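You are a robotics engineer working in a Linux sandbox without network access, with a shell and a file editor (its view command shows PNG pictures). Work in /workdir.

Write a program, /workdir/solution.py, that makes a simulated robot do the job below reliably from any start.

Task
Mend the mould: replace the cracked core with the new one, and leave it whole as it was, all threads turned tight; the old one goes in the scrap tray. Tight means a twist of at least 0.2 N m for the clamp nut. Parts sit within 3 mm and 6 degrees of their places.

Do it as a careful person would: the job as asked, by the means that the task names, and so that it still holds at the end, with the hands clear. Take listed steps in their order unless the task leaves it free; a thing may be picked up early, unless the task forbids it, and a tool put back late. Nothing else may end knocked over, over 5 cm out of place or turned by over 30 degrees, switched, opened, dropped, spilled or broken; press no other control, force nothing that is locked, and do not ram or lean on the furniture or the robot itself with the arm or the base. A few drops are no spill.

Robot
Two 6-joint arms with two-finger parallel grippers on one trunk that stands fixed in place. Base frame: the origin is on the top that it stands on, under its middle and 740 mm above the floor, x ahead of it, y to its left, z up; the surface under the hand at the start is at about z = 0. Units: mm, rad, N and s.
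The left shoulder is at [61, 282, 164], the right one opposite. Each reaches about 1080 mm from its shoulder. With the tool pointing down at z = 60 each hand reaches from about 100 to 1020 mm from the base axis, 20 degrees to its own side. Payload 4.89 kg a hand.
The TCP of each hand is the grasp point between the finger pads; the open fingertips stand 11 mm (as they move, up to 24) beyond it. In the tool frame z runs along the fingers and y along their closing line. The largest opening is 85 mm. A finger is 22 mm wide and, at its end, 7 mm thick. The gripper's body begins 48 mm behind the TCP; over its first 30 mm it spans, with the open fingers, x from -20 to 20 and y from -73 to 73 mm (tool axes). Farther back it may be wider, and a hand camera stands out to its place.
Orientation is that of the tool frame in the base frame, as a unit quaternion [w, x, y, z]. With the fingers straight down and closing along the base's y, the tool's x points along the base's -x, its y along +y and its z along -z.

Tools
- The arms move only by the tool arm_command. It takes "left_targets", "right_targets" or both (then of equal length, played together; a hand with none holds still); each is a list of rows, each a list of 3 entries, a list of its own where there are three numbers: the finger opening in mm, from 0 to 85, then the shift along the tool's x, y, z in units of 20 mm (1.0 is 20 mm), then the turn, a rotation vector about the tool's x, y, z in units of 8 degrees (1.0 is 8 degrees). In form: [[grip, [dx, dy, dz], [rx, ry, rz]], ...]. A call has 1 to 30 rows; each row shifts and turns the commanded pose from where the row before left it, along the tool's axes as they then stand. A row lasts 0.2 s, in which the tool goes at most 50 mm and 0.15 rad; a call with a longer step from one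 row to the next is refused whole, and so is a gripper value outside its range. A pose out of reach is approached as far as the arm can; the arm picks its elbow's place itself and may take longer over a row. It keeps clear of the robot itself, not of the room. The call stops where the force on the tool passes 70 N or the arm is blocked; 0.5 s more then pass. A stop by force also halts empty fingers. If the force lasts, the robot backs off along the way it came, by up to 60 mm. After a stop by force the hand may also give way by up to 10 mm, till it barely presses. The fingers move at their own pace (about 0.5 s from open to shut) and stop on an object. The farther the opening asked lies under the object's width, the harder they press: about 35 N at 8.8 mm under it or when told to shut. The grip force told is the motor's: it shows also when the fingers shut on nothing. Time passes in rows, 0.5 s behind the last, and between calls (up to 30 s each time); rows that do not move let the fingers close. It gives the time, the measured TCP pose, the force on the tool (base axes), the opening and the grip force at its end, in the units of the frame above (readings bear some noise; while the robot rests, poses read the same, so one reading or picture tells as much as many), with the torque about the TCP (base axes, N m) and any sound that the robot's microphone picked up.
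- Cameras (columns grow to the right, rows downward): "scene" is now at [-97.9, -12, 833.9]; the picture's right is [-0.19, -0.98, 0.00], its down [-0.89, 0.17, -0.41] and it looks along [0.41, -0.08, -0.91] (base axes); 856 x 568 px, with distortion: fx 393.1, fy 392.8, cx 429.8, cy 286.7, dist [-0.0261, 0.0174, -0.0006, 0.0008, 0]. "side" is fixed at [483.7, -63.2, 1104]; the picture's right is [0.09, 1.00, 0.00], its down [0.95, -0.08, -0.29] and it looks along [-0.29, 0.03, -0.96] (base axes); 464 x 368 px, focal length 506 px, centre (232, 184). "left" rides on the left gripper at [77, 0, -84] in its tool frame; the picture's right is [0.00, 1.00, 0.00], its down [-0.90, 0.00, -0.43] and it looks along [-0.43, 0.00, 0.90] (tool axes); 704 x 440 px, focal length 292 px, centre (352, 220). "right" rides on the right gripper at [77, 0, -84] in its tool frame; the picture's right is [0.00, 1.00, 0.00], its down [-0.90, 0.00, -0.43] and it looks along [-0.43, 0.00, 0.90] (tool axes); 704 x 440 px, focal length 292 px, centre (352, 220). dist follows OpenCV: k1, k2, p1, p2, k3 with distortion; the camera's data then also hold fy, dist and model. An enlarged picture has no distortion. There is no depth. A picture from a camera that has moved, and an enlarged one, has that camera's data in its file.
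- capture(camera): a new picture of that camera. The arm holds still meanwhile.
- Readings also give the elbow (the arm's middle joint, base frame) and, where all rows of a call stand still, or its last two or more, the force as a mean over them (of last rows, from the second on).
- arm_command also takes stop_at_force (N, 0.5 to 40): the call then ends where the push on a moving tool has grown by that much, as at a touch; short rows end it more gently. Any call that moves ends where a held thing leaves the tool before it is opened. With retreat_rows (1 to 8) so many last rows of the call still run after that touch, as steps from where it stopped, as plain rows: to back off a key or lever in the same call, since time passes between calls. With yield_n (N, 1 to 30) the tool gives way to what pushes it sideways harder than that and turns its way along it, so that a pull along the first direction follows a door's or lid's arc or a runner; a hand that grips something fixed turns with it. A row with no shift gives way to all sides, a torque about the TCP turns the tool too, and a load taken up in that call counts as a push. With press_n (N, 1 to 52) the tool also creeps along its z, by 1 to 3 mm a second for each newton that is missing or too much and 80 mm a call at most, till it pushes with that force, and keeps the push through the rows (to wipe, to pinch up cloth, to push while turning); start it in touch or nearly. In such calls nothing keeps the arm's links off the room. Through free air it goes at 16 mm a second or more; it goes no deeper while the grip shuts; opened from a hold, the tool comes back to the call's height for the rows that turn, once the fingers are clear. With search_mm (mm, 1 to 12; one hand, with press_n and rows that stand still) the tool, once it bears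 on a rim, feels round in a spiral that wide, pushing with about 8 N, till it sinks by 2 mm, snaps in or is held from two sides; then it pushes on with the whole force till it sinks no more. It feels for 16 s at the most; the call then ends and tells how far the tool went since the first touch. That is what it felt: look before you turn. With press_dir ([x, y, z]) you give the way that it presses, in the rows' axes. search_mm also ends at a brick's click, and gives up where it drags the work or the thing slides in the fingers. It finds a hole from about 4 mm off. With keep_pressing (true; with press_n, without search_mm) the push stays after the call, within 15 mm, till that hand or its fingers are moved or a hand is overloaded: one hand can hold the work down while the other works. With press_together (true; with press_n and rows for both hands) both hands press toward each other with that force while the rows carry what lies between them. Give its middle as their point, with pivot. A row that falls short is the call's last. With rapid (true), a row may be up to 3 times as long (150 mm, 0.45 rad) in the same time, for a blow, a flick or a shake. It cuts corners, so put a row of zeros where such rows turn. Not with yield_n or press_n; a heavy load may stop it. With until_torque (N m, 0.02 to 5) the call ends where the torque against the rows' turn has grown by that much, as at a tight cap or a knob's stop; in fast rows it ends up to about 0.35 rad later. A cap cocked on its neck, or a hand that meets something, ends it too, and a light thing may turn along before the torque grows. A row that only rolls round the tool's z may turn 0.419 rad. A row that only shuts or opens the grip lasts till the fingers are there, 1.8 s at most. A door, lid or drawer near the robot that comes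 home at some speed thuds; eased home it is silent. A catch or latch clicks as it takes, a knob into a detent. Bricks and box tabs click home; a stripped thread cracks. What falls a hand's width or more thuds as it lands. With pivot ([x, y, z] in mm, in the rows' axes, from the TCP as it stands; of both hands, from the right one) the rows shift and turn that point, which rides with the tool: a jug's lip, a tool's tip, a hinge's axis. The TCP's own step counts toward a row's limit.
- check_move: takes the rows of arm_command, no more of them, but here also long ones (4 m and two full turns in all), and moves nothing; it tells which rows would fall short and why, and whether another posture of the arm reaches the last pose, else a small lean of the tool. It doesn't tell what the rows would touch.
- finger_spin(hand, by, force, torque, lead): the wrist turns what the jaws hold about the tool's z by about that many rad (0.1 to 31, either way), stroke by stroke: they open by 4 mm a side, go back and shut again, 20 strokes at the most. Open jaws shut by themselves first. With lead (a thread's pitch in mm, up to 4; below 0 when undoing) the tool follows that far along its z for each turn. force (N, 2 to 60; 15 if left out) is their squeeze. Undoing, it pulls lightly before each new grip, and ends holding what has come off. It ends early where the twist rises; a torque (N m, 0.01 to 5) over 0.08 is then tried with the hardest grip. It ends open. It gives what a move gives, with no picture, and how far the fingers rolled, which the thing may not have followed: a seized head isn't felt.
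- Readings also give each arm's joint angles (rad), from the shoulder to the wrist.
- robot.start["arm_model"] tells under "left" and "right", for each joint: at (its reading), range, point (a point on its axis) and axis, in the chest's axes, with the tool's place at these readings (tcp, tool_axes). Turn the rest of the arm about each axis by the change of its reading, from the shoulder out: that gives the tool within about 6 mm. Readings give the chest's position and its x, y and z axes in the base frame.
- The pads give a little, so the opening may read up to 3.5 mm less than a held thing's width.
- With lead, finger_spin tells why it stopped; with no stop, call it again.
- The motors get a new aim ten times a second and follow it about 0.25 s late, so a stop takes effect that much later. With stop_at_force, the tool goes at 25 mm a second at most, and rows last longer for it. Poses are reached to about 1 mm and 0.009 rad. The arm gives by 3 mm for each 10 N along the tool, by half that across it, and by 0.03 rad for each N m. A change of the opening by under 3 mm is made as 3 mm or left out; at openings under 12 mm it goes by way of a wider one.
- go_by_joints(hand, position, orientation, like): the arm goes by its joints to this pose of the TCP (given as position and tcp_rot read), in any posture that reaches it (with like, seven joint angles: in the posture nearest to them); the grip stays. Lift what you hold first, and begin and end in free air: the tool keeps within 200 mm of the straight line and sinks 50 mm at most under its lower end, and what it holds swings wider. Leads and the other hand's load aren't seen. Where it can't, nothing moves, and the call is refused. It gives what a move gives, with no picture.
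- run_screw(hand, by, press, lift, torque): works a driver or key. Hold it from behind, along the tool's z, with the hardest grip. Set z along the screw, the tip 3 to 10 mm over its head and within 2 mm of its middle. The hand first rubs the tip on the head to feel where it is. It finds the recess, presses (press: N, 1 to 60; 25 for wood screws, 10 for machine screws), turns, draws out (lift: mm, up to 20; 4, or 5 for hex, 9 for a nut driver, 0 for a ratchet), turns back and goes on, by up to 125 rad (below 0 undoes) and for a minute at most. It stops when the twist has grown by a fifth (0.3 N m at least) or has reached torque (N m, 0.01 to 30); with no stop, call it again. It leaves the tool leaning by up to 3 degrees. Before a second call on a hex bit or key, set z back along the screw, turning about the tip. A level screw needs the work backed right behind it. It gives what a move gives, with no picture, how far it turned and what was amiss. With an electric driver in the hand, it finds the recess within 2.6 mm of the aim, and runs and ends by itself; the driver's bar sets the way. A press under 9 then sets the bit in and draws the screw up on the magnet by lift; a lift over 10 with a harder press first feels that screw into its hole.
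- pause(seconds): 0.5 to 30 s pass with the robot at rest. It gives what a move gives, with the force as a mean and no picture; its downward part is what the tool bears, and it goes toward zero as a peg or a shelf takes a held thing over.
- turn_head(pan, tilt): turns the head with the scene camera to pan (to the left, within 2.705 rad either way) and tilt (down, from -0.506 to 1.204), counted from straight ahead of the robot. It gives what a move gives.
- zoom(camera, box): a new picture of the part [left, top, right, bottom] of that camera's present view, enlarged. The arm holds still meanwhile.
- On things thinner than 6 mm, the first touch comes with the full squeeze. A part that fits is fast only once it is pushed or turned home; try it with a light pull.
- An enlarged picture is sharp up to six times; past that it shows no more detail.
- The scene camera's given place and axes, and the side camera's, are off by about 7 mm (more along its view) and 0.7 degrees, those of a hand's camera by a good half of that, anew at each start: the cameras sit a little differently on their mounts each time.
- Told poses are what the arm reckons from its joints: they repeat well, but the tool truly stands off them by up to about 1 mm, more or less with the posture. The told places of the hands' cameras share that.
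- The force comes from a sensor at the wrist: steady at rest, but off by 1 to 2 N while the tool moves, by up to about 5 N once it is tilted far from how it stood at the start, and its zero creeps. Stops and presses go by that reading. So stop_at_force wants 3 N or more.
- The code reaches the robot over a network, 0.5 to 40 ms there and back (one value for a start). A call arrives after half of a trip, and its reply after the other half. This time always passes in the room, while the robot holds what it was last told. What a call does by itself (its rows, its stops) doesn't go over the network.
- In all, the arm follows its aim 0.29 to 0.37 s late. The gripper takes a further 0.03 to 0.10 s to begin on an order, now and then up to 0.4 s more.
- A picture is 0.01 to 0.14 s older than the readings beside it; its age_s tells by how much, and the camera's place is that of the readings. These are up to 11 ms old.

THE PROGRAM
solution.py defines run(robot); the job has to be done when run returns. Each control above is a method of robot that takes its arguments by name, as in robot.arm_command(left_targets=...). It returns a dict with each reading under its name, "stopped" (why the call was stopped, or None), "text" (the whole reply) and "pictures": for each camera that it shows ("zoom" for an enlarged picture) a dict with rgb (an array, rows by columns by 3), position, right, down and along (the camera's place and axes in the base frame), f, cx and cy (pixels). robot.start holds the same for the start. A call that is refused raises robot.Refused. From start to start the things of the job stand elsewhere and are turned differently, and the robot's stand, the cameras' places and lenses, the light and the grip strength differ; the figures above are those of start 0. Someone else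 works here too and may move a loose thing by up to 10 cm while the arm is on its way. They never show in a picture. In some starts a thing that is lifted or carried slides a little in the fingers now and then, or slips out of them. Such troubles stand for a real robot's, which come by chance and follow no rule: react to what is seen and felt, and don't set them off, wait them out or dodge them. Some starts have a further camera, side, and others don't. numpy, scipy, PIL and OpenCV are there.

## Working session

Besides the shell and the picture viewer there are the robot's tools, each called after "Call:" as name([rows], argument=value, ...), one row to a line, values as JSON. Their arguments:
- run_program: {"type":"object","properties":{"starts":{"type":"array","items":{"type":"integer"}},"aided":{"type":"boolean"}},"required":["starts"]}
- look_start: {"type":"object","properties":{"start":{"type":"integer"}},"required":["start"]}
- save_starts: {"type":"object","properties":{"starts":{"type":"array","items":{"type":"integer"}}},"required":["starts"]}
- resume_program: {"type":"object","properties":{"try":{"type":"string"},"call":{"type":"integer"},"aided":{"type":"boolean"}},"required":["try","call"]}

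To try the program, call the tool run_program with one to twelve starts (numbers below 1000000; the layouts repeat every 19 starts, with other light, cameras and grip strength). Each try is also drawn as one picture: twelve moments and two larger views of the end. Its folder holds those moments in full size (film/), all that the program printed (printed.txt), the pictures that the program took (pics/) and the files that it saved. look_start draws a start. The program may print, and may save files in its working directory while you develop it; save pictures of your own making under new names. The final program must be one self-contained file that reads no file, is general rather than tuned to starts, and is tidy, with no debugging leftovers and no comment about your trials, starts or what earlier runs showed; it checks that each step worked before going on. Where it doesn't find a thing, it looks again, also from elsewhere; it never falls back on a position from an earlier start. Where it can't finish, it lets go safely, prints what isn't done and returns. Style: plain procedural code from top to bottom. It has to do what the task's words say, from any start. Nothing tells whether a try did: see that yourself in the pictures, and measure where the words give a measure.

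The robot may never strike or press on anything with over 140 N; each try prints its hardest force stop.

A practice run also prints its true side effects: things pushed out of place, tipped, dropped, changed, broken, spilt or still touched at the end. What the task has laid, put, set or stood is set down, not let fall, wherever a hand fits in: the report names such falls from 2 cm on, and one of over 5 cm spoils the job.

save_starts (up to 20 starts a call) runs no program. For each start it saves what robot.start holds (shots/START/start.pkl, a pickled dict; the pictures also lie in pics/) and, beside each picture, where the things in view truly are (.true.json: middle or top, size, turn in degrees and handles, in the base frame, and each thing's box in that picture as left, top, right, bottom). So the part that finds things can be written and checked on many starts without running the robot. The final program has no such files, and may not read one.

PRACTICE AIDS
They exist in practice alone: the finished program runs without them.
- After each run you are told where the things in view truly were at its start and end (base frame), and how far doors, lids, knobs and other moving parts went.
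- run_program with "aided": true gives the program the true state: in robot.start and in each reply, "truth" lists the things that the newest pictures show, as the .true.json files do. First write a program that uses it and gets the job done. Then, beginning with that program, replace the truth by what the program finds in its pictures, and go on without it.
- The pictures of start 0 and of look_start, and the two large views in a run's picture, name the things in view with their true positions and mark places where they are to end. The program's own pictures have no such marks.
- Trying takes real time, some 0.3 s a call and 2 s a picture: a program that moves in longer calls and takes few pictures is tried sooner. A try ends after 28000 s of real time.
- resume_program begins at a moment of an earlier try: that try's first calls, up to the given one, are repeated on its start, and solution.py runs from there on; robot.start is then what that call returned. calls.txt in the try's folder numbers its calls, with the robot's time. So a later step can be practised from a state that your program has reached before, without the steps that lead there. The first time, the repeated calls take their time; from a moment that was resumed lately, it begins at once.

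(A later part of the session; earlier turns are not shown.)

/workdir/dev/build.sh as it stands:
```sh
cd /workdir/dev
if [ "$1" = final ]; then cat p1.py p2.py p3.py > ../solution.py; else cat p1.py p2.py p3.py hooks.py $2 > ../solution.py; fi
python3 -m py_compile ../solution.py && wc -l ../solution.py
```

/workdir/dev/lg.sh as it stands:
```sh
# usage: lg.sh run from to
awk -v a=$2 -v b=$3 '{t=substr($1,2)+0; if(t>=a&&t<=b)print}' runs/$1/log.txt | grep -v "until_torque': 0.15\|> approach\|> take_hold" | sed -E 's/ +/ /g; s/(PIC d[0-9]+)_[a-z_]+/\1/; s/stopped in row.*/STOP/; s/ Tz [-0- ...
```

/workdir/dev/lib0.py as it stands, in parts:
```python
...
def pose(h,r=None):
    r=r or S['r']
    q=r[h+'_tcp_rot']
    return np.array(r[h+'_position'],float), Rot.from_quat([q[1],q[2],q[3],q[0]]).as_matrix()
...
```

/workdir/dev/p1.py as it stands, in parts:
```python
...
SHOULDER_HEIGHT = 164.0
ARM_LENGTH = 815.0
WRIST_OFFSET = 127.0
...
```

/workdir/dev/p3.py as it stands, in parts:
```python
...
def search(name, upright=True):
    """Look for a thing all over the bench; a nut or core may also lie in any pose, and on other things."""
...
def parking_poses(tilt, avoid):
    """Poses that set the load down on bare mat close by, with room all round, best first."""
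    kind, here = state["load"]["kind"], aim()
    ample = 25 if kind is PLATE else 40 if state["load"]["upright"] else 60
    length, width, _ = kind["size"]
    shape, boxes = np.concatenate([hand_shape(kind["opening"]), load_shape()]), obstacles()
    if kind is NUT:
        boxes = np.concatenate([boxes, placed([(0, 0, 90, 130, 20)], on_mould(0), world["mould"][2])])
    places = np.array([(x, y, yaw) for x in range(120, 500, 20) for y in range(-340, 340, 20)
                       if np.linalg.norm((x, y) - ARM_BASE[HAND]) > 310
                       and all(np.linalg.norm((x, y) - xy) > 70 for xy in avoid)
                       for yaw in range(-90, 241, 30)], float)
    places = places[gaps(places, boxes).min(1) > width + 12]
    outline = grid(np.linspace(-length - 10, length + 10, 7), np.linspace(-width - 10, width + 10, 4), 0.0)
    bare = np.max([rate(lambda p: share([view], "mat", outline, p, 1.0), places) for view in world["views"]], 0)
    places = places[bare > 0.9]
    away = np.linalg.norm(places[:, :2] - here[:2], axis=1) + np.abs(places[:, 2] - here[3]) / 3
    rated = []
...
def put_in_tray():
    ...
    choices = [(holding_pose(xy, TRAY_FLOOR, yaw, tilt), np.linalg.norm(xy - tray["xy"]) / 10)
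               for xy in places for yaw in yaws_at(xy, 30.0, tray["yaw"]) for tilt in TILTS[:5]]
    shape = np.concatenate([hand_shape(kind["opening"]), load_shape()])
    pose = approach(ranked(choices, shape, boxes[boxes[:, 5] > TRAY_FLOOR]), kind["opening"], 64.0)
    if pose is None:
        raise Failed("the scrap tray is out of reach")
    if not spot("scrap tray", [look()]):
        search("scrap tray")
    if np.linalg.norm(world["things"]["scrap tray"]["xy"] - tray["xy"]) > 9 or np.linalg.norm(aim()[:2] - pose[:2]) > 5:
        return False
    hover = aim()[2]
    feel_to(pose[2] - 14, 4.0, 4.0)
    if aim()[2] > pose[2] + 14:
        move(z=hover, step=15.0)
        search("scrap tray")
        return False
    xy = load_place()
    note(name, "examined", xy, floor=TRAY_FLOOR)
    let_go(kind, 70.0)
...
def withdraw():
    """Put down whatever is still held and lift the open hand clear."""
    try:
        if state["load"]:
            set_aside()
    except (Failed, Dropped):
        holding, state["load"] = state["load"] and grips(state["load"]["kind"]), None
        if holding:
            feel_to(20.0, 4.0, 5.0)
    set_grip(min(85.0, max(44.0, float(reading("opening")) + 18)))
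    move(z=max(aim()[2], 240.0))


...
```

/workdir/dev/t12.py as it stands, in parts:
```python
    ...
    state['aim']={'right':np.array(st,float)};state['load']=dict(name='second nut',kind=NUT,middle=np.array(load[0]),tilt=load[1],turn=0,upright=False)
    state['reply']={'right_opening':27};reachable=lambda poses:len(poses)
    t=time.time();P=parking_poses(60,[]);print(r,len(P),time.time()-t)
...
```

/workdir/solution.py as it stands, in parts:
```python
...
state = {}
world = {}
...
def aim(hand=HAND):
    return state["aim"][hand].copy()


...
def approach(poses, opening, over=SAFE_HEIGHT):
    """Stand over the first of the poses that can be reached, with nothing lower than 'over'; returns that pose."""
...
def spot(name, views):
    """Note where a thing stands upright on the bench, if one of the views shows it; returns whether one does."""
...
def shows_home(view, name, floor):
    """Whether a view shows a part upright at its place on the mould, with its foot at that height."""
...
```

```bash
cd /workdir/dev; sed -i 's/ARM_LENGTH = 815.0/ARM_LENGTH = 806.0/' p1.py; sed -i 's/;reachable=lambda poses:len(poses)/;import t7;t7.reachable=lambda poses:len(poses)/' t12.py; python3 t12.py | tail -8; sh build.sh; awk 'length>120{print FILENAME": "FNR": "length}' p1.py p2.py p3.py
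```

```text
033_start6057 128 1.6278300285339355
[447.7 327.1  20.6 150.   60. ] [[236.0, 294.0, 80.0, 225.0, -30.0], [448.0, 327.0, 80.0, 150.0, 60.0], [448.0, 327.0, 75.0, 150.0, 60.0]] 0.2
[467.7 327.1  20.6 150.   60. ] [[236.0, 294.0, 80.0, 225.0, -30.0], [468.0, 327.0, 80.0, 150.0, 60.0], [468.0, 327.0, 75.0, 150.0, 60.0]] 0.2
[427.7 327.1  20.6 150.   60. ] [[236.0, 294.0, 80.0, 225.0, -30.0], [428.0, 327.0, 80.0, 150.0, 60.0], [428.0, 327.0, 75.0, 150.0, 60.0]] 0.2
022_start18 205 1.4373018741607666
[470.3 -57.8  23.1 -60.   60. ] None 0.0
[457.8 -70.3  23.1 -30.   60. ] None 0.0
[470.3 -77.8  23.1 -60.   60. ] None 0.0
1449 ../solution.py
```

```bash
cd /workdir/dev; sed -i 's/if np.linalg.norm((x, y) - ARM_BASE\[HAND\]) > 310/if 310 < np.linalg.norm((x, y) - ARM_BASE[HAND]) < 800/' p3.py; python3 t12.py | tail -8 | head -4; sh build.sh
```

```text
033_start6057 116 1.353179931640625
[ 145.8 -120.    20.6  180.    60. ] [[236.0, 294.0, 166.0, 225.0, -30.0], [236.0, 294.0, 166.0, 225.0, 0.0], [146.0, -120.0, 166.0, 180.0, 0.0], [146.0, -120.0, 166.0, 180.0, 60.0], [146.0, -120.0, 75.0, 180.0, 60.0]] 0.5
[ 427.1 -292.3   20.6  -60.    60. ] [[236.0, 294.0, 166.0, 225.0, -30.0], [236.0, 294.0, 166.0, 225.0, 0.0], [427.0, -292.0, 166.0, -60.0, 0.0], [427.0, -292.0, 166.0, -60.0, 60.0], [427.0, -292.0, 75.0, -60.0, 60.0]] 0.7
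[ 412.3 -307.1   20.6  -30.    60. ] [[236.0, 294.0, 166.0, 225.0, -30.0], [236.0, 294.0, 166.0, 225.0, 0.0], [412.0, -307.0, 166.0, -30.0, 0.0], [412.0, -307.0, 166.0, -30.0, 60.0], [412.0, -307.0, 75.0, -30.0, 60.0]] 0.5
1449 ../solution.py
```

Call:
run_program(starts=[6057])

```text
start 6057: the program ran to its end; ended at 628 s after 304 calls; force stops 0; side effects: none; picture: runs/034_start6057/film.png
truly, at the start (base frame, mm): new core middle [122.0, 13.0, 13.0], turned -61.0 degrees; cavity plate middle [175.0, 150.0, 83.0], turned -90.0 degrees; sprue bush middle [175.0, 150.0, 94.0], turned -90.0 degrees; locating ring middle [175.0, 150.0, 104.0], turned -90.0 degrees; guide bush middle [175.0, 218.0, 89.0], turned -90.0 degrees; guide bush middle [175.0, 82.0, 89.0], turned -90.0 degrees; clamp nut middle [175.0, 218.0, 114.0], turned -90.0 degrees; clamp nut middle [175.0, 82.0, 114.0], turned -90.0 degrees; scrap tray top [270.0, -190.0, 4.0], turned -90.0 degrees; leaflet middle [481.0, 34.0, 133.0], turned -95.0 degrees
truly, at the end (base frame, mm): new core middle [175.0, 124.0, 73.0], turned -86.0 degrees; cavity plate middle [174.0, 150.0, 83.0], turned -90.0 degrees; sprue bush middle [174.0, 150.0, 94.0], turned -90.0 degrees; locating ring middle [174.0, 150.0, 104.0], turned -90.0 degrees; guide bush middle [175.0, 218.0, 89.0], turned -90.0 degrees; guide bush middle [175.0, 82.0, 89.0], turned -90.0 degrees; clamp nut middle [175.0, 218.0, 113.0], turned 82.0 degrees; clamp nut middle [175.0, 82.0, 113.0], turned -14.0 degrees; cracked core middle [269.0, -190.0, 17.0], turned -90.0 degrees; scrap tray top [270.0, -190.0, 4.0], turned -90.0 degrees; leaflet middle [481.0, 34.0, 133.0], turned -95.0 degrees
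Done: the mould is whole with the new core, and the cracked one is in the scrap tray.
t 628 calls 304 cpu 24
```

```bash
cd /workdir/dev; (cat x2.py; echo "P_DROP=dict(nut=0.4,core=0.4,plate=0.25);MAXN=3;PER=1") > /tmp/x.py; sh build.sh dev /tmp/x.py
```

```text
1472 ../solution.py
```

Call:
run_program(starts=[6057,18,10,16,7001,7002,7003,7004,7005,7006], aided=true)

```text
start 6057: the program ran to its end; ended at 621 s after 302 calls; force stops 0; side effects: none; picture: runs/035_start6057/film.png
truly, at the start (base frame, mm): new core middle [122.0, 13.0, 13.0], turned -61.0 degrees; cavity plate middle [175.0, 150.0, 83.0], turned -90.0 degrees; sprue bush middle [175.0, 150.0, 94.0], turned -90.0 degrees; locating ring middle [175.0, 150.0, 104.0], turned -90.0 degrees; guide bush middle [175.0, 218.0, 89.0], turned -90.0 degrees; guide bush middle [175.0, 82.0, 89.0], turned -90.0 degrees; clamp nut middle [175.0, 218.0, 114.0], turned -90.0 degrees; clamp nut middle [175.0, 82.0, 114.0], turned -90.0 degrees; scrap tray top [270.0, -190.0, 4.0], turned -90.0 degrees; leaflet middle [481.0, 34.0, 133.0], turned -95.0 degrees
truly, at the end (base frame, mm): new core middle [175.0, 124.0, 73.0], turned -1.0 degrees; cavity plate middle [175.0, 150.0, 83.0], turned -90.0 degrees; sprue bush middle [175.0, 150.0, 94.0], turned -92.0 degrees; locating ring middle [175.0, 150.0, 104.0], turned -90.0 degrees; guide bush middle [175.0, 218.0, 89.0], turned -132.0 degrees; guide bush middle [175.0, 82.0, 89.0], turned -49.0 degrees; clamp nut middle [175.0, 218.0, 113.0], turned 82.0 degrees; clamp nut middle [175.0, 82.0, 113.0], turned -14.0 degrees; cracked core middle [270.0, -191.0, 17.0], turned -90.0 degrees; scrap tray top [270.0, -190.0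, 4.0], turned -90.0 degrees; leaflet middle [481.0, 34.0, 133.0], turned -95.0 degrees
INJECT cavity plate [320. 140. 150.  90.   0.]
Done: the mould is whole with the new core, and the cracked one is in the scrap tray.
t 621 calls 302 cpu 31

start 18: the program ran to its end; ended at 814 s after 411 calls; force stops 0; side effects: none; picture: runs/035_start18/film.png
truly, at the start (base frame, mm): new core middle [226.0, -123.0, 13.0], turned 173.0 degrees; cavity plate middle [225.0, 150.0, 83.0], turned -90.0 degrees; sprue bush middle [225.0, 150.0, 94.0], turned -90.0 degrees; locating ring middle [225.0, 150.0, 104.0], turned -90.0 degrees; guide bush middle [225.0, 218.0, 89.0], turned -90.0 degrees; guide bush middle [225.0, 82.0, 89.0], turned -90.0 degrees; clamp nut middle [225.0, 218.0, 114.0], turned -90.0 degrees; clamp nut middle [225.0, 82.0, 114.0], turned -90.0 degrees; scrap tray top [320.0, -190.0, 4.0], turned -90.0 degrees; leaflet middle [504.0, 272.0, 133.0], turned -106.0 degrees; scrap tray middle [320.0, -190.0, 16.0], turned -90.0 degrees
truly, at the end (base frame, mm): new core middle [225.0, 124.0, 73.0], turned 112.0 degrees; cavity plate middle [225.0, 150.0, 83.0], turned -90.0 degrees; sprue bush middle [224.0, 150.0, 94.0], turned -90.0 degrees; locating ring middle [224.0, 150.0, 104.0], turned -90.0 degrees; guide bush middle [225.0, 218.0, 89.0], turned -95.0 degrees; guide bush middle [225.0, 82.0, 89.0], turned -83.0 degrees; clamp nut middle [225.0, 218.0, 113.0], turned 71.0 degrees; clamp nut middle [225.0, 82.0, 113.0], turned -110.0 degrees; cracked core middle [319.0, -189.0, 17.0], turned -104.0 degrees; scrap tray top [320.0, -190.0, 4.0], turned -90.0 degrees; leaflet middle [504.0, 272.0, 133.0],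 turned -106.0 degrees
INJECT first nut [280. -20. 153. 120.   0.]
INJECT second nut [253. 269. 161. 230.   0.]
INJECT cracked core [320.  53. 136.  89.   0.]
Done: the mould is whole with the new core, and the cracked one is in the scrap tray.
t 814 calls 411 cpu 64

start 10: the program ran to its end; ended at 734 s after 349 calls; force stops 0; side effects: none; picture: runs/035_start10/film.png
truly, at the start (base frame, mm): new core middle [173.0, 45.0, 13.0], turned 154.0 degrees; cavity plate middle [225.0, 200.0, 83.0], turned -90.0 degrees; sprue bush middle [225.0, 200.0, 94.0], turned -90.0 degrees; locating ring middle [225.0, 200.0, 104.0], turned -90.0 degrees; guide bush middle [225.0, 268.0, 89.0], turned -90.0 degrees; guide bush middle [225.0, 132.0, 89.0], turned -90.0 degrees; clamp nut middle [225.0, 268.0, 114.0], turned -90.0 degrees; clamp nut middle [225.0, 132.0, 114.0], turned -90.0 degrees; scrap tray top [320.0, -140.0, 4.0], turned -90.0 degrees; leaflet middle [433.0, 312.0, 133.0], turned -97.0 degrees
truly, at the end (base frame, mm): new core middle [225.0, 174.0, 73.0], turned 153.0 degrees; cavity plate middle [225.0, 200.0, 83.0], turned -90.0 degrees; sprue bush middle [226.0, 200.0, 94.0], turned -78.0 degrees; locating ring middle [226.0, 200.0, 104.0], turned -89.0 degrees; guide bush middle [225.0, 268.0, 89.0], turned -44.0 degrees; guide bush middle [225.0, 132.0, 89.0], turned -83.0 degrees; clamp nut middle [225.0, 268.0, 113.0], turned 111.0 degrees; clamp nut middle [225.0, 132.0, 113.0], turned 134.0 degrees; cracked core middle [319.0, -142.0, 17.0], turned -90.0 degrees; scrap tray top [320.0, -140.0, 4.0], turned -90.0 degrees; leaflet middle [433.0, 312.0, 133.0], turned -97.0 degrees
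INJECT cavity plate [159. -72. 158.  90.   0.]
INJECT first nut [233.  65. 161. 203.   0.]
Done: the mould is whole with the new core, and the cracked one is in the scrap tray.
t 734 calls 349 cpu 39

start 16: the program ran to its end; ended at 703 s after 340 calls; force stops 0; side effects: none; picture: runs/035_start16/film.png
truly, at the start (base frame, mm): new core middle [291.0, 88.0, 13.0], turned 149.0 degrees; cavity plate middle [225.0, 50.0, 83.0], turned -90.0 degrees; sprue bush middle [225.0, 50.0, 94.0], turned -90.0 degrees; locating ring middle [225.0, 50.0, 104.0], turned -90.0 degrees; guide bush middle [225.0, 118.0, 89.0], turned -90.0 degrees; guide bush middle [225.0, -18.0, 89.0], turned -90.0 degrees; clamp nut middle [225.0, 118.0, 114.0], turned -90.0 degrees; clamp nut middle [225.0, -18.0, 114.0], turned -90.0 degrees; scrap tray top [320.0, -290.0, 4.0], turned -90.0 degrees; leaflet middle [487.0, 68.0, 133.0], turned -81.0 degrees; scrap tray middle [320.0, -290.0, 16.0], turned -90.0 degrees
truly, at the end (base frame, mm): new core middle [225.0, 24.0, 73.0], turned 55.0 degrees; cavity plate middle [225.0, 50.0, 83.0], turned -90.0 degrees; sprue bush middle [225.0, 50.0, 94.0], turned -90.0 degrees; locating ring middle [225.0, 50.0, 104.0], turned -90.0 degrees; guide bush middle [225.0, 118.0, 89.0], turned -92.0 degrees; guide bush middle [225.0, -18.0, 89.0], turned -91.0 degrees; clamp nut middle [225.0, 118.0, 113.0], turned 44.0 degrees; clamp nut middle [225.0, -18.0, 113.0], turned 140.0 degrees; cracked core middle [318.0, -291.0, 17.0], turned -90.0 degrees; scrap tray top [320.0, -290.0, 4.0], turned -90.0 degrees; leaflet middle [487.0, 68.0, 133.0], turned -81.0 degrees
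INJECT new core [225.  24. 136.  90.   0.]
INJECT second nut [225. 118. 162. 226.   0.]
Done: the mould is whole with the new core, and the cracked one is in the scrap tray.
t 703 calls 340 cpu 29

start 7001: the program ran to its end; ended at 696 s after 354 calls; force stops 0; side effects: none; picture: runs/035_start7001/film.png
truly, at the start (base frame, mm): new core middle [277.0, -237.0, 13.0], turned -9.0 degrees; cavity plate middle [275.0, 50.0, 83.0], turned -90.0 degrees; sprue bush middle [275.0, 50.0, 94.0], turned -90.0 degrees; locating ring middle [275.0, 50.0, 104.0], turned -90.0 degrees; guide bush middle [275.0, 118.0, 89.0], turned -90.0 degrees; guide bush middle [275.0, -18.0, 89.0], turned -90.0 degrees; clamp nut middle [275.0, 118.0, 114.0], turned -90.0 degrees; clamp nut middle [275.0, -18.0, 114.0], turned -90.0 degrees; scrap tray top [328.0, -121.0, 4.0], turned -168.0 degrees; leaflet middle [581.0, 110.0, 133.0], turned -98.0 degrees; scrap tray middle [328.0, -121.0, 16.0], turned -168.0 degrees
truly, at the end (base frame, mm): new core middle [275.0, 24.0, 73.0], turned -12.0 degrees; cavity plate middle [275.0, 49.0, 83.0], turned -90.0 degrees; sprue bush middle [275.0, 49.0, 94.0], turned -90.0 degrees; locating ring middle [276.0, 50.0, 104.0], turned -90.0 degrees; guide bush middle [275.0, 118.0, 89.0], turned -75.0 degrees; guide bush middle [275.0, -18.0, 89.0], turned -91.0 degrees; clamp nut middle [275.0, 118.0, 113.0], turned -113.0 degrees; clamp nut middle [275.0, -18.0, 113.0], turned -125.0 degrees; cracked core middle [328.0, -122.0, 17.0], turned -78.0 degrees; scrap tray top [328.0, -121.0, 4.0], turned -168.0 degrees; leaflet middle [581.0, 110.0, 133.0], turned -98.0 degrees; scrap tray middle [328.0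, -121.0, 16.0], turned -168.0 degrees
INJECT first nut [ 180. -120.  153.  180.    0.]
INJECT new core [275.  24. 135.  90.   0.]
INJECT cavity plate [400. 151. 159.  90.   0.]
Done: the mould is whole with the new core, and the cracked one is in the scrap tray.
t 696 calls 354 cpu 37

start 7002: the program ran to its end; ended at 808 s after 420 calls; force stops 0; side effects: none; picture: runs/035_start7002/film.png
truly, at the start (base frame, mm): new core middle [173.0, 45.0, 13.0], turned 154.0 degrees; cavity plate middle [225.0, 200.0, 83.0], turned -90.0 degrees; sprue bush middle [225.0, 200.0, 94.0], turned -90.0 degrees; locating ring middle [225.0, 200.0, 104.0], turned -90.0 degrees; guide bush middle [225.0, 268.0, 89.0], turned -90.0 degrees; guide bush middle [225.0, 132.0, 89.0], turned -90.0 degrees; clamp nut middle [225.0, 268.0, 114.0], turned -90.0 degrees; clamp nut middle [225.0, 132.0, 114.0], turned -90.0 degrees; scrap tray top [320.0, -140.0, 4.0], turned -90.0 degrees; leaflet middle [433.0, 312.0, 133.0], turned -97.0 degrees; scrap tray middle [320.0, -140.0, 16.0], turned -90.0 degrees
truly, at the end (base frame, mm): new core middle [225.0, 174.0, 73.0], turned 64.0 degrees; cavity plate middle [224.0, 200.0, 83.0], turned -90.0 degrees; sprue bush middle [225.0, 200.0, 94.0], turned -90.0 degrees; locating ring middle [224.0, 200.0, 104.0], turned -90.0 degrees; guide bush middle [225.0, 268.0, 89.0], turned -92.0 degrees; guide bush middle [225.0, 132.0, 89.0], turned -111.0 degrees; clamp nut middle [225.0, 268.0, 113.0], turned 95.0 degrees; clamp nut middle [225.0, 132.0, 113.0], turned -169.0 degrees; cracked core middle [318.0, -138.0, 17.0], turned -92.0 degrees; scrap tray top [320.0, -140.0, 4.0], turned -90.0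 degrees; leaflet middle [433.0, 312.0, 133.0], turned -97.0 degrees
INJECT first nut [240.  -0.  86. 150.   0.]
INJECT cracked core [ 318. -138.  136.   90.    0.]
INJECT second nut [238.  -1.  94.   0.   0.]
Done: the mould is whole with the new core, and the cracked one is in the scrap tray.
t 808 calls 420 cpu 69

start 7003: the program ran to its end; ended at 674 s after 331 calls; force stops 0; side effects: none; picture: runs/035_start7003/film.png
truly, at the start (base frame, mm): new core middle [429.0, 90.0, 13.0], turned -27.0 degrees; cavity plate middle [325.0, 50.0, 83.0], turned -90.0 degrees; sprue bush middle [325.0, 50.0, 94.0], turned -90.0 degrees; locating ring middle [325.0, 50.0, 104.0], turned -90.0 degrees; guide bush middle [325.0, 118.0, 89.0], turned -90.0 degrees; guide bush middle [325.0, -18.0, 89.0], turned -90.0 degrees; clamp nut middle [325.0, 118.0, 114.0], turned -90.0 degrees; clamp nut middle [325.0, -18.0, 114.0], turned -90.0 degrees; scrap tray top [406.0, -130.0, 4.0], turned -36.0 degrees; leaflet middle [645.0, 42.0, 133.0], turned -85.0 degrees; scrap tray middle [406.0, -130.0, 16.0], turned -36.0 degrees
truly, at the end (base frame, mm): new core middle [325.0, 24.0, 73.0], turned 17.0 degrees; cavity plate middle [324.0, 50.0, 83.0], turned -90.0 degrees; sprue bush middle [324.0, 50.0, 94.0], turned -90.0 degrees; locating ring middle [324.0, 50.0, 104.0], turned -90.0 degrees; guide bush middle [325.0, 118.0, 89.0], turned -90.0 degrees; guide bush middle [325.0, -18.0, 89.0], turned -90.0 degrees; clamp nut middle [325.0, 118.0, 113.0], turned -87.0 degrees; clamp nut middle [325.0, -18.0, 113.0], turned 69.0 degrees; cracked core middle [408.0, -129.0, 17.0], turned -96.0 degrees; scrap tray top [406.0, -130.0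, 4.0], turned -36.0 degrees; scrap tray middle [406.0, -130.0, 16.0], turned -36.0 degrees; leaflet middle [645.0, 42.0, 133.0], turned -85.0 degrees
INJECT second nut [260. 240. 105. 210.   0.]
INJECT first nut [ 260. -141.  162.  180.    0.]
Done: the mould is whole with the new core, and the cracked one is in the scrap tray.
t 674 calls 331 cpu 40

start 7004: the program ran to its end; ended at 959 s after 491 calls; force stops 0; side effects: none; picture: runs/035_start7004/film.png
truly, at the start (base frame, mm): new core middle [182.0, -70.0, 13.0], turned 76.0 degrees; cavity plate middle [225.0, 100.0, 83.0], turned -90.0 degrees; sprue bush middle [225.0, 100.0, 94.0], turned -90.0 degrees; locating ring middle [225.0, 100.0, 104.0], turned -90.0 degrees; guide bush middle [225.0, 168.0, 89.0], turned -90.0 degrees; guide bush middle [225.0, 32.0, 89.0], turned -90.0 degrees; clamp nut middle [225.0, 168.0, 114.0], turned -90.0 degrees; clamp nut middle [225.0, 32.0, 114.0], turned -90.0 degrees; scrap tray top [172.0, -214.0, 4.0], turned 132.0 degrees; leaflet middle [519.0, 128.0, 133.0], turned -78.0 degrees
truly, at the end (base frame, mm): new core middle [225.0, 74.0, 73.0], turned 18.0 degrees; cavity plate middle [224.0, 99.0, 83.0], turned -90.0 degrees; sprue bush middle [225.0, 99.0, 94.0], turned -90.0 degrees; locating ring middle [225.0, 99.0, 104.0], turned -90.0 degrees; guide bush middle [225.0, 168.0, 89.0], turned -94.0 degrees; guide bush middle [225.0, 32.0, 89.0], turned -90.0 degrees; clamp nut middle [225.0, 168.0, 113.0], turned -106.0 degrees; clamp nut middle [225.0, 32.0, 113.0], turned -23.0 degrees; cracked core middle [172.0, -214.0, 17.0], turned -109.0 degrees; scrap tray top [172.0, -213.0, 4.0], turned 132.0 degrees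; leaflet middle [519.0, 128.0, 133.0], turned -78.0 degrees; scrap tray middle [172.0, -213.0, 16.0], turned 132.0 degrees
SLIP first nut 128.7 [225.3  31.9 160.6 220.7   0. ]
SLIP second nut 282.1 [220.4 290.8 160.7 210.9   0.1]
INJECT new core [130.  74. 135.  90.   0.]
INJECT first nut [237. -12. 161. 207.   0.]
SLIP first nut 638.8 [272.8 -96.9  79.2 -30.  -15.9]
SLIP first nut 669.7 [ 311.4  -92.1  157.9 -117.2    0. ]
SLIP second nut 819.6 [199.1 319.4 149.7   0.5  -0.3]
Done: the mould is whole with the new core, and the cracked one is in the scrap tray.
t 959 calls 491 cpu 83

start 7005: the program ran to its end; ended at 765 s after 374 calls; force stops 0; side effects: none; picture: runs/035_start7005/film.png
truly, at the start (base frame, mm): new core middle [285.0, -40.0, 13.0], turned 121.0 degrees; cavity plate middle [275.0, 150.0, 83.0], turned -90.0 degrees; sprue bush middle [275.0, 150.0, 94.0], turned -90.0 degrees; locating ring middle [275.0, 150.0, 104.0], turned -90.0 degrees; guide bush middle [275.0, 218.0, 89.0], turned -90.0 degrees; guide bush middle [275.0, 82.0, 89.0], turned -90.0 degrees; clamp nut middle [275.0, 218.0, 114.0], turned -90.0 degrees; clamp nut middle [275.0, 82.0, 114.0], turned -90.0 degrees; scrap tray top [370.0, -190.0, 4.0], turned -90.0 degrees; leaflet middle [457.0, 107.0, 133.0], turned -88.0 degrees; scrap tray middle [370.0, -190.0, 16.0], turned -90.0 degrees
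truly, at the end (base frame, mm): new core middle [275.0, 124.0, 73.0], turned 71.0 degrees; cavity plate middle [275.0, 150.0, 83.0], turned -90.0 degrees; sprue bush middle [275.0, 150.0, 94.0], turned -90.0 degrees; locating ring middle [275.0, 150.0, 104.0], turned -90.0 degrees; guide bush middle [275.0, 218.0, 89.0], turned -90.0 degrees; guide bush middle [275.0, 82.0, 89.0], turned -90.0 degrees; clamp nut middle [275.0, 218.0, 113.0], turned 105.0 degrees; clamp nut middle [275.0, 82.0, 113.0], turned 27.0 degrees; cracked core middle [381.0, -194.0, 17.0], turned -92.0 degrees; scrap tray top [370.0, -190.0, 4.0], turned -90.0 degrees; leaflet middle [457.0, 107.0, 133.0], turned -88.0 degrees
INJECT cracked core [ 351. -161.  136.   90.    0.]
INJECT new core [274. 125. 135. -90.   0.]
INJECT first nut [274.  82. 162. 219.   0.]
Done: the mould is whole with the new core, and the cracked one is in the scrap tray.
t 765 calls 374 cpu 40

start 7006: the program ran to its end; ended at 622 s after 302 calls; force stops 0; side effects: none; picture: runs/035_start7006/film.png
truly, at the start (base frame, mm): new core middle [157.0, -116.0, 13.0], turned 86.0 degrees; cavity plate middle [175.0, 100.0, 83.0], turned -90.0 degrees; sprue bush middle [175.0, 100.0, 94.0], turned -90.0 degrees; locating ring middle [175.0, 100.0, 104.0], turned -90.0 degrees; guide bush middle [175.0, 168.0, 89.0], turned -90.0 degrees; guide bush middle [175.0, 32.0, 89.0], turned -90.0 degrees; clamp nut middle [175.0, 168.0, 114.0], turned -90.0 degrees; clamp nut middle [175.0, 32.0, 114.0], turned -90.0 degrees; scrap tray top [270.0, -240.0, 4.0], turned -90.0 degrees; leaflet middle [473.0, 101.0, 133.0], turned -102.0 degrees; scrap tray middle [270.0, -240.0, 16.0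], turned -90.0 degrees
truly, at the end (base frame, mm): new core middle [175.0, 74.0, 73.0], turned 86.0 degrees; cavity plate middle [175.0, 100.0, 83.0], turned -90.0 degrees; sprue bush middle [175.0, 100.0, 94.0], turned -83.0 degrees; locating ring middle [174.0, 100.0, 104.0], turned -90.0 degrees; guide bush middle [175.0, 168.0, 89.0], turned -91.0 degrees; guide bush middle [175.0, 32.0, 89.0], turned -89.0 degrees; clamp nut middle [175.0, 168.0, 113.0], turned 77.0 degrees; clamp nut middle [175.0, 32.0, 113.0], turned -9.0 degrees; cracked core middle [269.0, -241.0, 17.0], turned -86.0 degrees; scrap tray top [270.0, -240.0, 4.0], turned -90.0 degrees; leaflet middle [473.0, 101.0, 133.0], turned -102.0 degrees
SLIP cavity plate 368.1 [299.1  99.  155.5  90.2  -0.1]
Done: the mould is whole with the new core, and the cracked one is in the scrap tray.
t 622 calls 302 cpu 28
```

```bash
cd /workdir; for d in runs/023_start24 runs/023_start29; do grep -B6 -A5 "spot.*False" $d/log.txt | grep -v "PIC\|approach\|> bring\|> pick" | sed -E 's/ +/ /g' | cut -c1-150; echo; done; grep -c "spot.*False" runs/027_*/log.txt runs/033_*/log.txt | grep -v ":0"; grep -c "shows_home.*False" runs/023_*/log.txt runs/027_*/log.txt runs/033_*/log.txt | grep -v ":0"; sh dev/build.sh final; python3 -m pyflakes solution.py; python3 -m pycodestyle --max-line-length=120 solution.py | head; python3 - <<'E'
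import ast,re
s=open('/workdir/solution.py').read();t=ast.parse(s)
names=[n.name for n in t.body if isinstance(n,(ast.FunctionDef,ast.ClassDef))]+[x.id for n in t.body if isinstance(n,ast.Assign) for x in n.targets]
print([n for n in names if len(re.findall(r'\b'+n+r'\b',s))<2], max(map(len,s.split('\n'))), 'truth' in s, 'open(' in s)
E
```

```text
[299.4 c133] < take_from_mould True
[299.4 c133] > put_in_tray
[299.4 c134] plan_route [[176.0, 174.0, 136.0, 90.0, 0.0], [271.0, 174.0, 136.0, 90.0, 0.0], [271.0, 174.0, 136.0, 90.0, 0.0], [270.0, -139.0, 136.0, 
[305.1 c136] spot ('scrap tray', False, '') 0.2s
[305.1 c136] > search scrap tray
[305.1 c137] plan_route [[270.0, -139.0, 230.0, 90.0, 0.0], [270.0, -140.0, 230.0, 90.0, 0.0], [270.0, -140.0, 230.0, 90.0, 0.0]] 0.4s
[308.4 c139] spot ('scrap tray', True, array([ 269., -142.])) 0.2s
[315.5 c140] cmd {'stop_at_force': 4.0} m [ 267.2 -139.9 117.2 89.6 -0. ] F [0.3, 0.1, -1.4] Tz 0.0 o 24.3 

[325.8 c146] > take_from_bench new core
[330.1 c149] spot ('new core', False, '') 0.1s
[330.1 c149] > search new core
[334.0 c153] spot ('new core', True, array([135.5, 104.2])) 0.2s
[334.0 c153] < take_from_bench False
[334.0 c153] > take_from_bench new core

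runs/027_start35/log.txt:1
runs/033_start6007/log.txt:1
runs/033_start6030/log.txt:1
runs/033_start6033/log.txt:1
runs/033_start6034/log.txt:1
1380 ../solution.py
[] 120 False False
python3.13: No module named pyflakes
python3.13: No module named pycodestyle
```

```bash
cd /workdir; for d in runs/027_start35 runs/033_start6007 runs/033_start6030 runs/033_start6033 runs/033_start6034; do echo $d; grep -B1 -A7 "spot.*False" $d/log.txt | grep "PIC\|spot\|cmd" | sed -E 's/ +/ /g' | cut -c1-130; done; sh dev/lg.sh 023_start24 305 325 | grep -v plan_route | head -14; python3 - <<'E'
from PIL import Image
import glob,re
fs=[]
for d in 'runs/023_start24 runs/027_start35 runs/033_start6007 runs/033_start6030'.split():
    L=open(d+'/log.txt').read().split('\n');i=[k for k,l in enumerate(L) if re.search('spot.*False',l)][0]
    fs.append(d+'/'+L[i-1].split('PIC ')[1].split()[0]+'.png')
W=Image.new('RGB',(1056,660))
for i,f in enumerate(fs):W.paste(Image.open(f).resize((528,330)),((i%2)*528,(i//2)*330))
W.save('/tmp/three.png')
E
```

```text
runs/027_start35
[313.7 c138] PIC d012_put_in_tray 
[313.7 c138] spot ('scrap tray', False, '') 0.1s
[316.9 c141] PIC d013_lookouts 
[316.9 c141] spot ('scrap tray', True, array([ 319.2, -291.8])) 0.1s
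[323.9 c142] cmd {'stop_at_force': 4.0} m [ 317.5 -287.2 113.9 89.7 0.1] F [0.0, 0.5, -1.1] Tz 0.0 o 24.5 
[328.7 c143] cmd {'stop_at_force': 4.0} m [ 317.3 -287.3 40.6 89.7 0.1] F [0.2, 0.4, 0.8] Tz 0.01 o 24.5 stopped in row 21 (right 
[332.5 c146] PIC d014_put_in_tray 
runs/033_start6007
[501.7 c236] PIC d022_take_from_bench 
[501.7 c236] spot ('second nut', False, '') 0.0s
[505.4 c240] PIC d023_lookouts 
[505.4 c240] spot ('second nut', True, array([312.9, 371.7])) 0.0s
runs/033_start6030
[318.5 c144] PIC d012_put_in_tray 
[318.5 c144] spot ('scrap tray', False, '') 0.2s
[321.8 c147] PIC d013_lookouts 
[321.8 c147] spot ('scrap tray', True, array([ 269.8, -190.8])) 0.1s
[328.8 c148] cmd {'stop_at_force': 4.0} m [ 271.2 -189.5 114.3 89.7 -0. ] F [-0.4, -0.1, -0.2] Tz -0.01 o 24.4 
[333.4 c149] cmd {'stop_at_force': 4.0} m [ 271.1 -189.3 41.1 89.7 -0. ] F [-0.5, 0.1, 1.6] Tz 0.0 o 24.4 stopped in row 21 (right
[337.1 c152] PIC d014_put_in_tray 
runs/033_start6033
[363.1 c176] PIC d016_take_from_bench 
[363.1 c176] spot ('new core', False, '') 0.0s
[367.0 c180] PIC d017_lookouts 
[367.0 c180] spot ('new core', True, array([132.7, 90.8])) 0.1s
runs/033_start6034
[374.1 c182] PIC d018_lookouts 
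[374.1 c182] spot ('cavity plate', False, '') 0.5s
[378.0 c185] PIC d019_lookouts 
[378.0 c185] spot ('cavity plate', True, array([180.4, 60.6])) 0.3s
[384.6 c188] PIC d020_take_from_bench 
[305.1 c135] < approach [ 269.8 -138.8 40. 90. 0. ]
[305.1 c136] PIC d012 
[305.1 c136] spot ('scrap tray', False, '') 0.2s
[305.1 c136] > search scrap tray
[308.4 c139] PIC d013 
[308.4 c139] spot ('scrap tray', True, array([ 269., -142.])) 0.2s
[315.5 c140] cmd {'stop_at_force': 4.0} m [ 267.2 -139.9 117.2 89.6 -0. ] F [0.3, 0.1, -1.4] o 24.3 
[320.4 c141] cmd {'stop_at_force': 4.0} m [ 267.9 -140.1 40.2 89.6 -0. ] F [0.5, 0.3, 0.4] o 24.3 STOP
[324.2 c144] PIC d014 
[324.2 c144] < put_in_tray True
[324.2 c144] > bring new core
[324.2 c144] > pick_up new core
[324.2 c144] > take_from_bench new core
```

View /tmp/three.png

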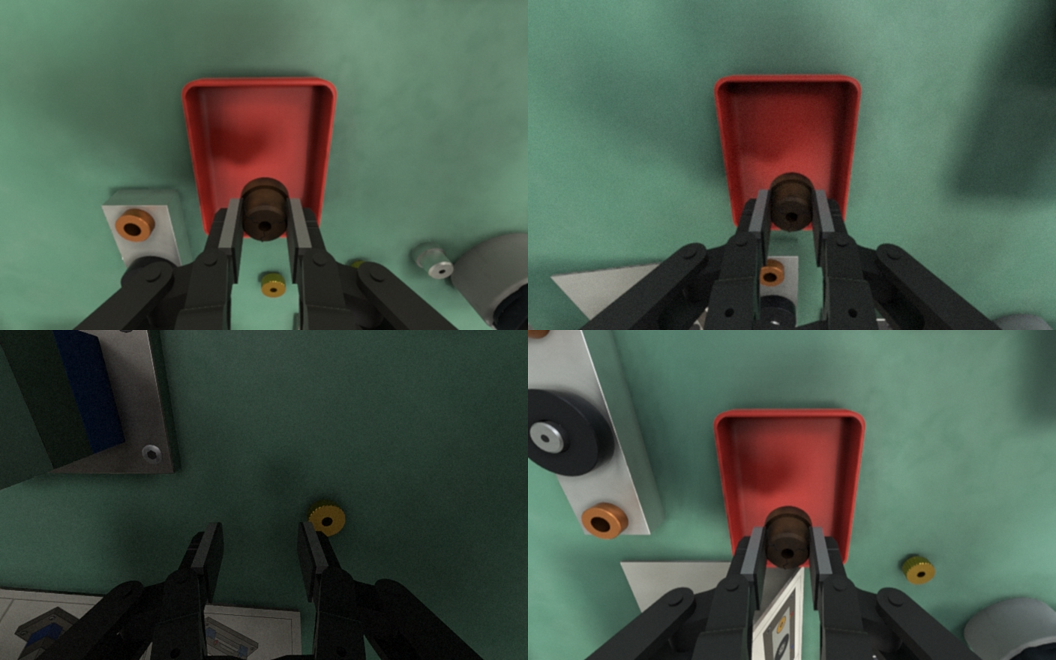

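```bash
cd /workdir/dev; python3 - <<'E'
def sub(s,a,b):
    assert s.count(a)==1,a
    return s.replace(a,b)
p=open('p3.py').read()
p=sub(p,'''    if np.linalg.norm(world["things"]["scrap tray"]["xy"] - tray["xy"]) > 9 or np.linalg.norm(aim()[:2] - pose[:2]) > 5:
        return False
''','''    moved = np.linalg.norm(world["things"]["scrap tray"]["xy"] - tray["xy"]) > 9
    if moved or approach([pose], kind["opening"], 64.0) is None:
        return False
''')
p=sub(p,'''    except (Failed, Dropped):
        holding''','''    except (Failed, Dropped, state["robot"].Refused):
        holding''')
open('p3.py','w').write(p)
E
sh build.sh final; cd ..; awk 'length>120' solution.py | wc -l; grep -n "#" solution.py | cut -c1-130; grep -n "print\|open(\|truth\|import" solution.py; python3 -c "
import random;random.seed(5)
L=list(range(19));random.shuffle(L);L+=random.sample(range(19),5)
print([19*random.randrange(500,50000)+l for l in L])"
```

```text
1381 ../solution.py
0
33:# The mould's measures, from its middle and from the bench.
44:# A box is (along, across, half length, half width, top). A section is (radius, from, to) along a part's axis,
45:# counted from its middle. "hang" is the height of the TCP over a held part's foot, "seat" the height of the foot
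46:# when the part rests on the mould, and "pin" the top of what it slides over to get there.
76:# ---------------------------------------------------------------- motion
242:# ---------------------------------------------------------------- clearance
451:# ---------------------------------------------------------------- pictures
602:# ---------------------------------------------------------------- finding things
879:# ---------------------------------------------------------------- looking about
1022:# ---------------------------------------------------------------- picking up
1171:# ---------------------------------------------------------------- putting down
1345:# ---------------------------------------------------------------- the job
6:import re
7:from itertools import product
9:import cv2
10:import numpy as np
11:from scipy.optimize import least_squares
12:from scipy.spatial.transform import Rotation
1378:        print("Done: the mould is whole with the new core, and the cracked one is in the scrap tray.")
1380:        print("Stopped: %s. Not done: %s." % (reason, "; ".join(left_to_do)))
[357508, 236217, 494424, 208226, 99080, 182303, 778942, 778336, 563390, 167272, 174164, 11707, 16124, 270301, 277812, 216011, 216806, 369732, 400053, 257164, 680929, 853518, 788639, 264495]
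```

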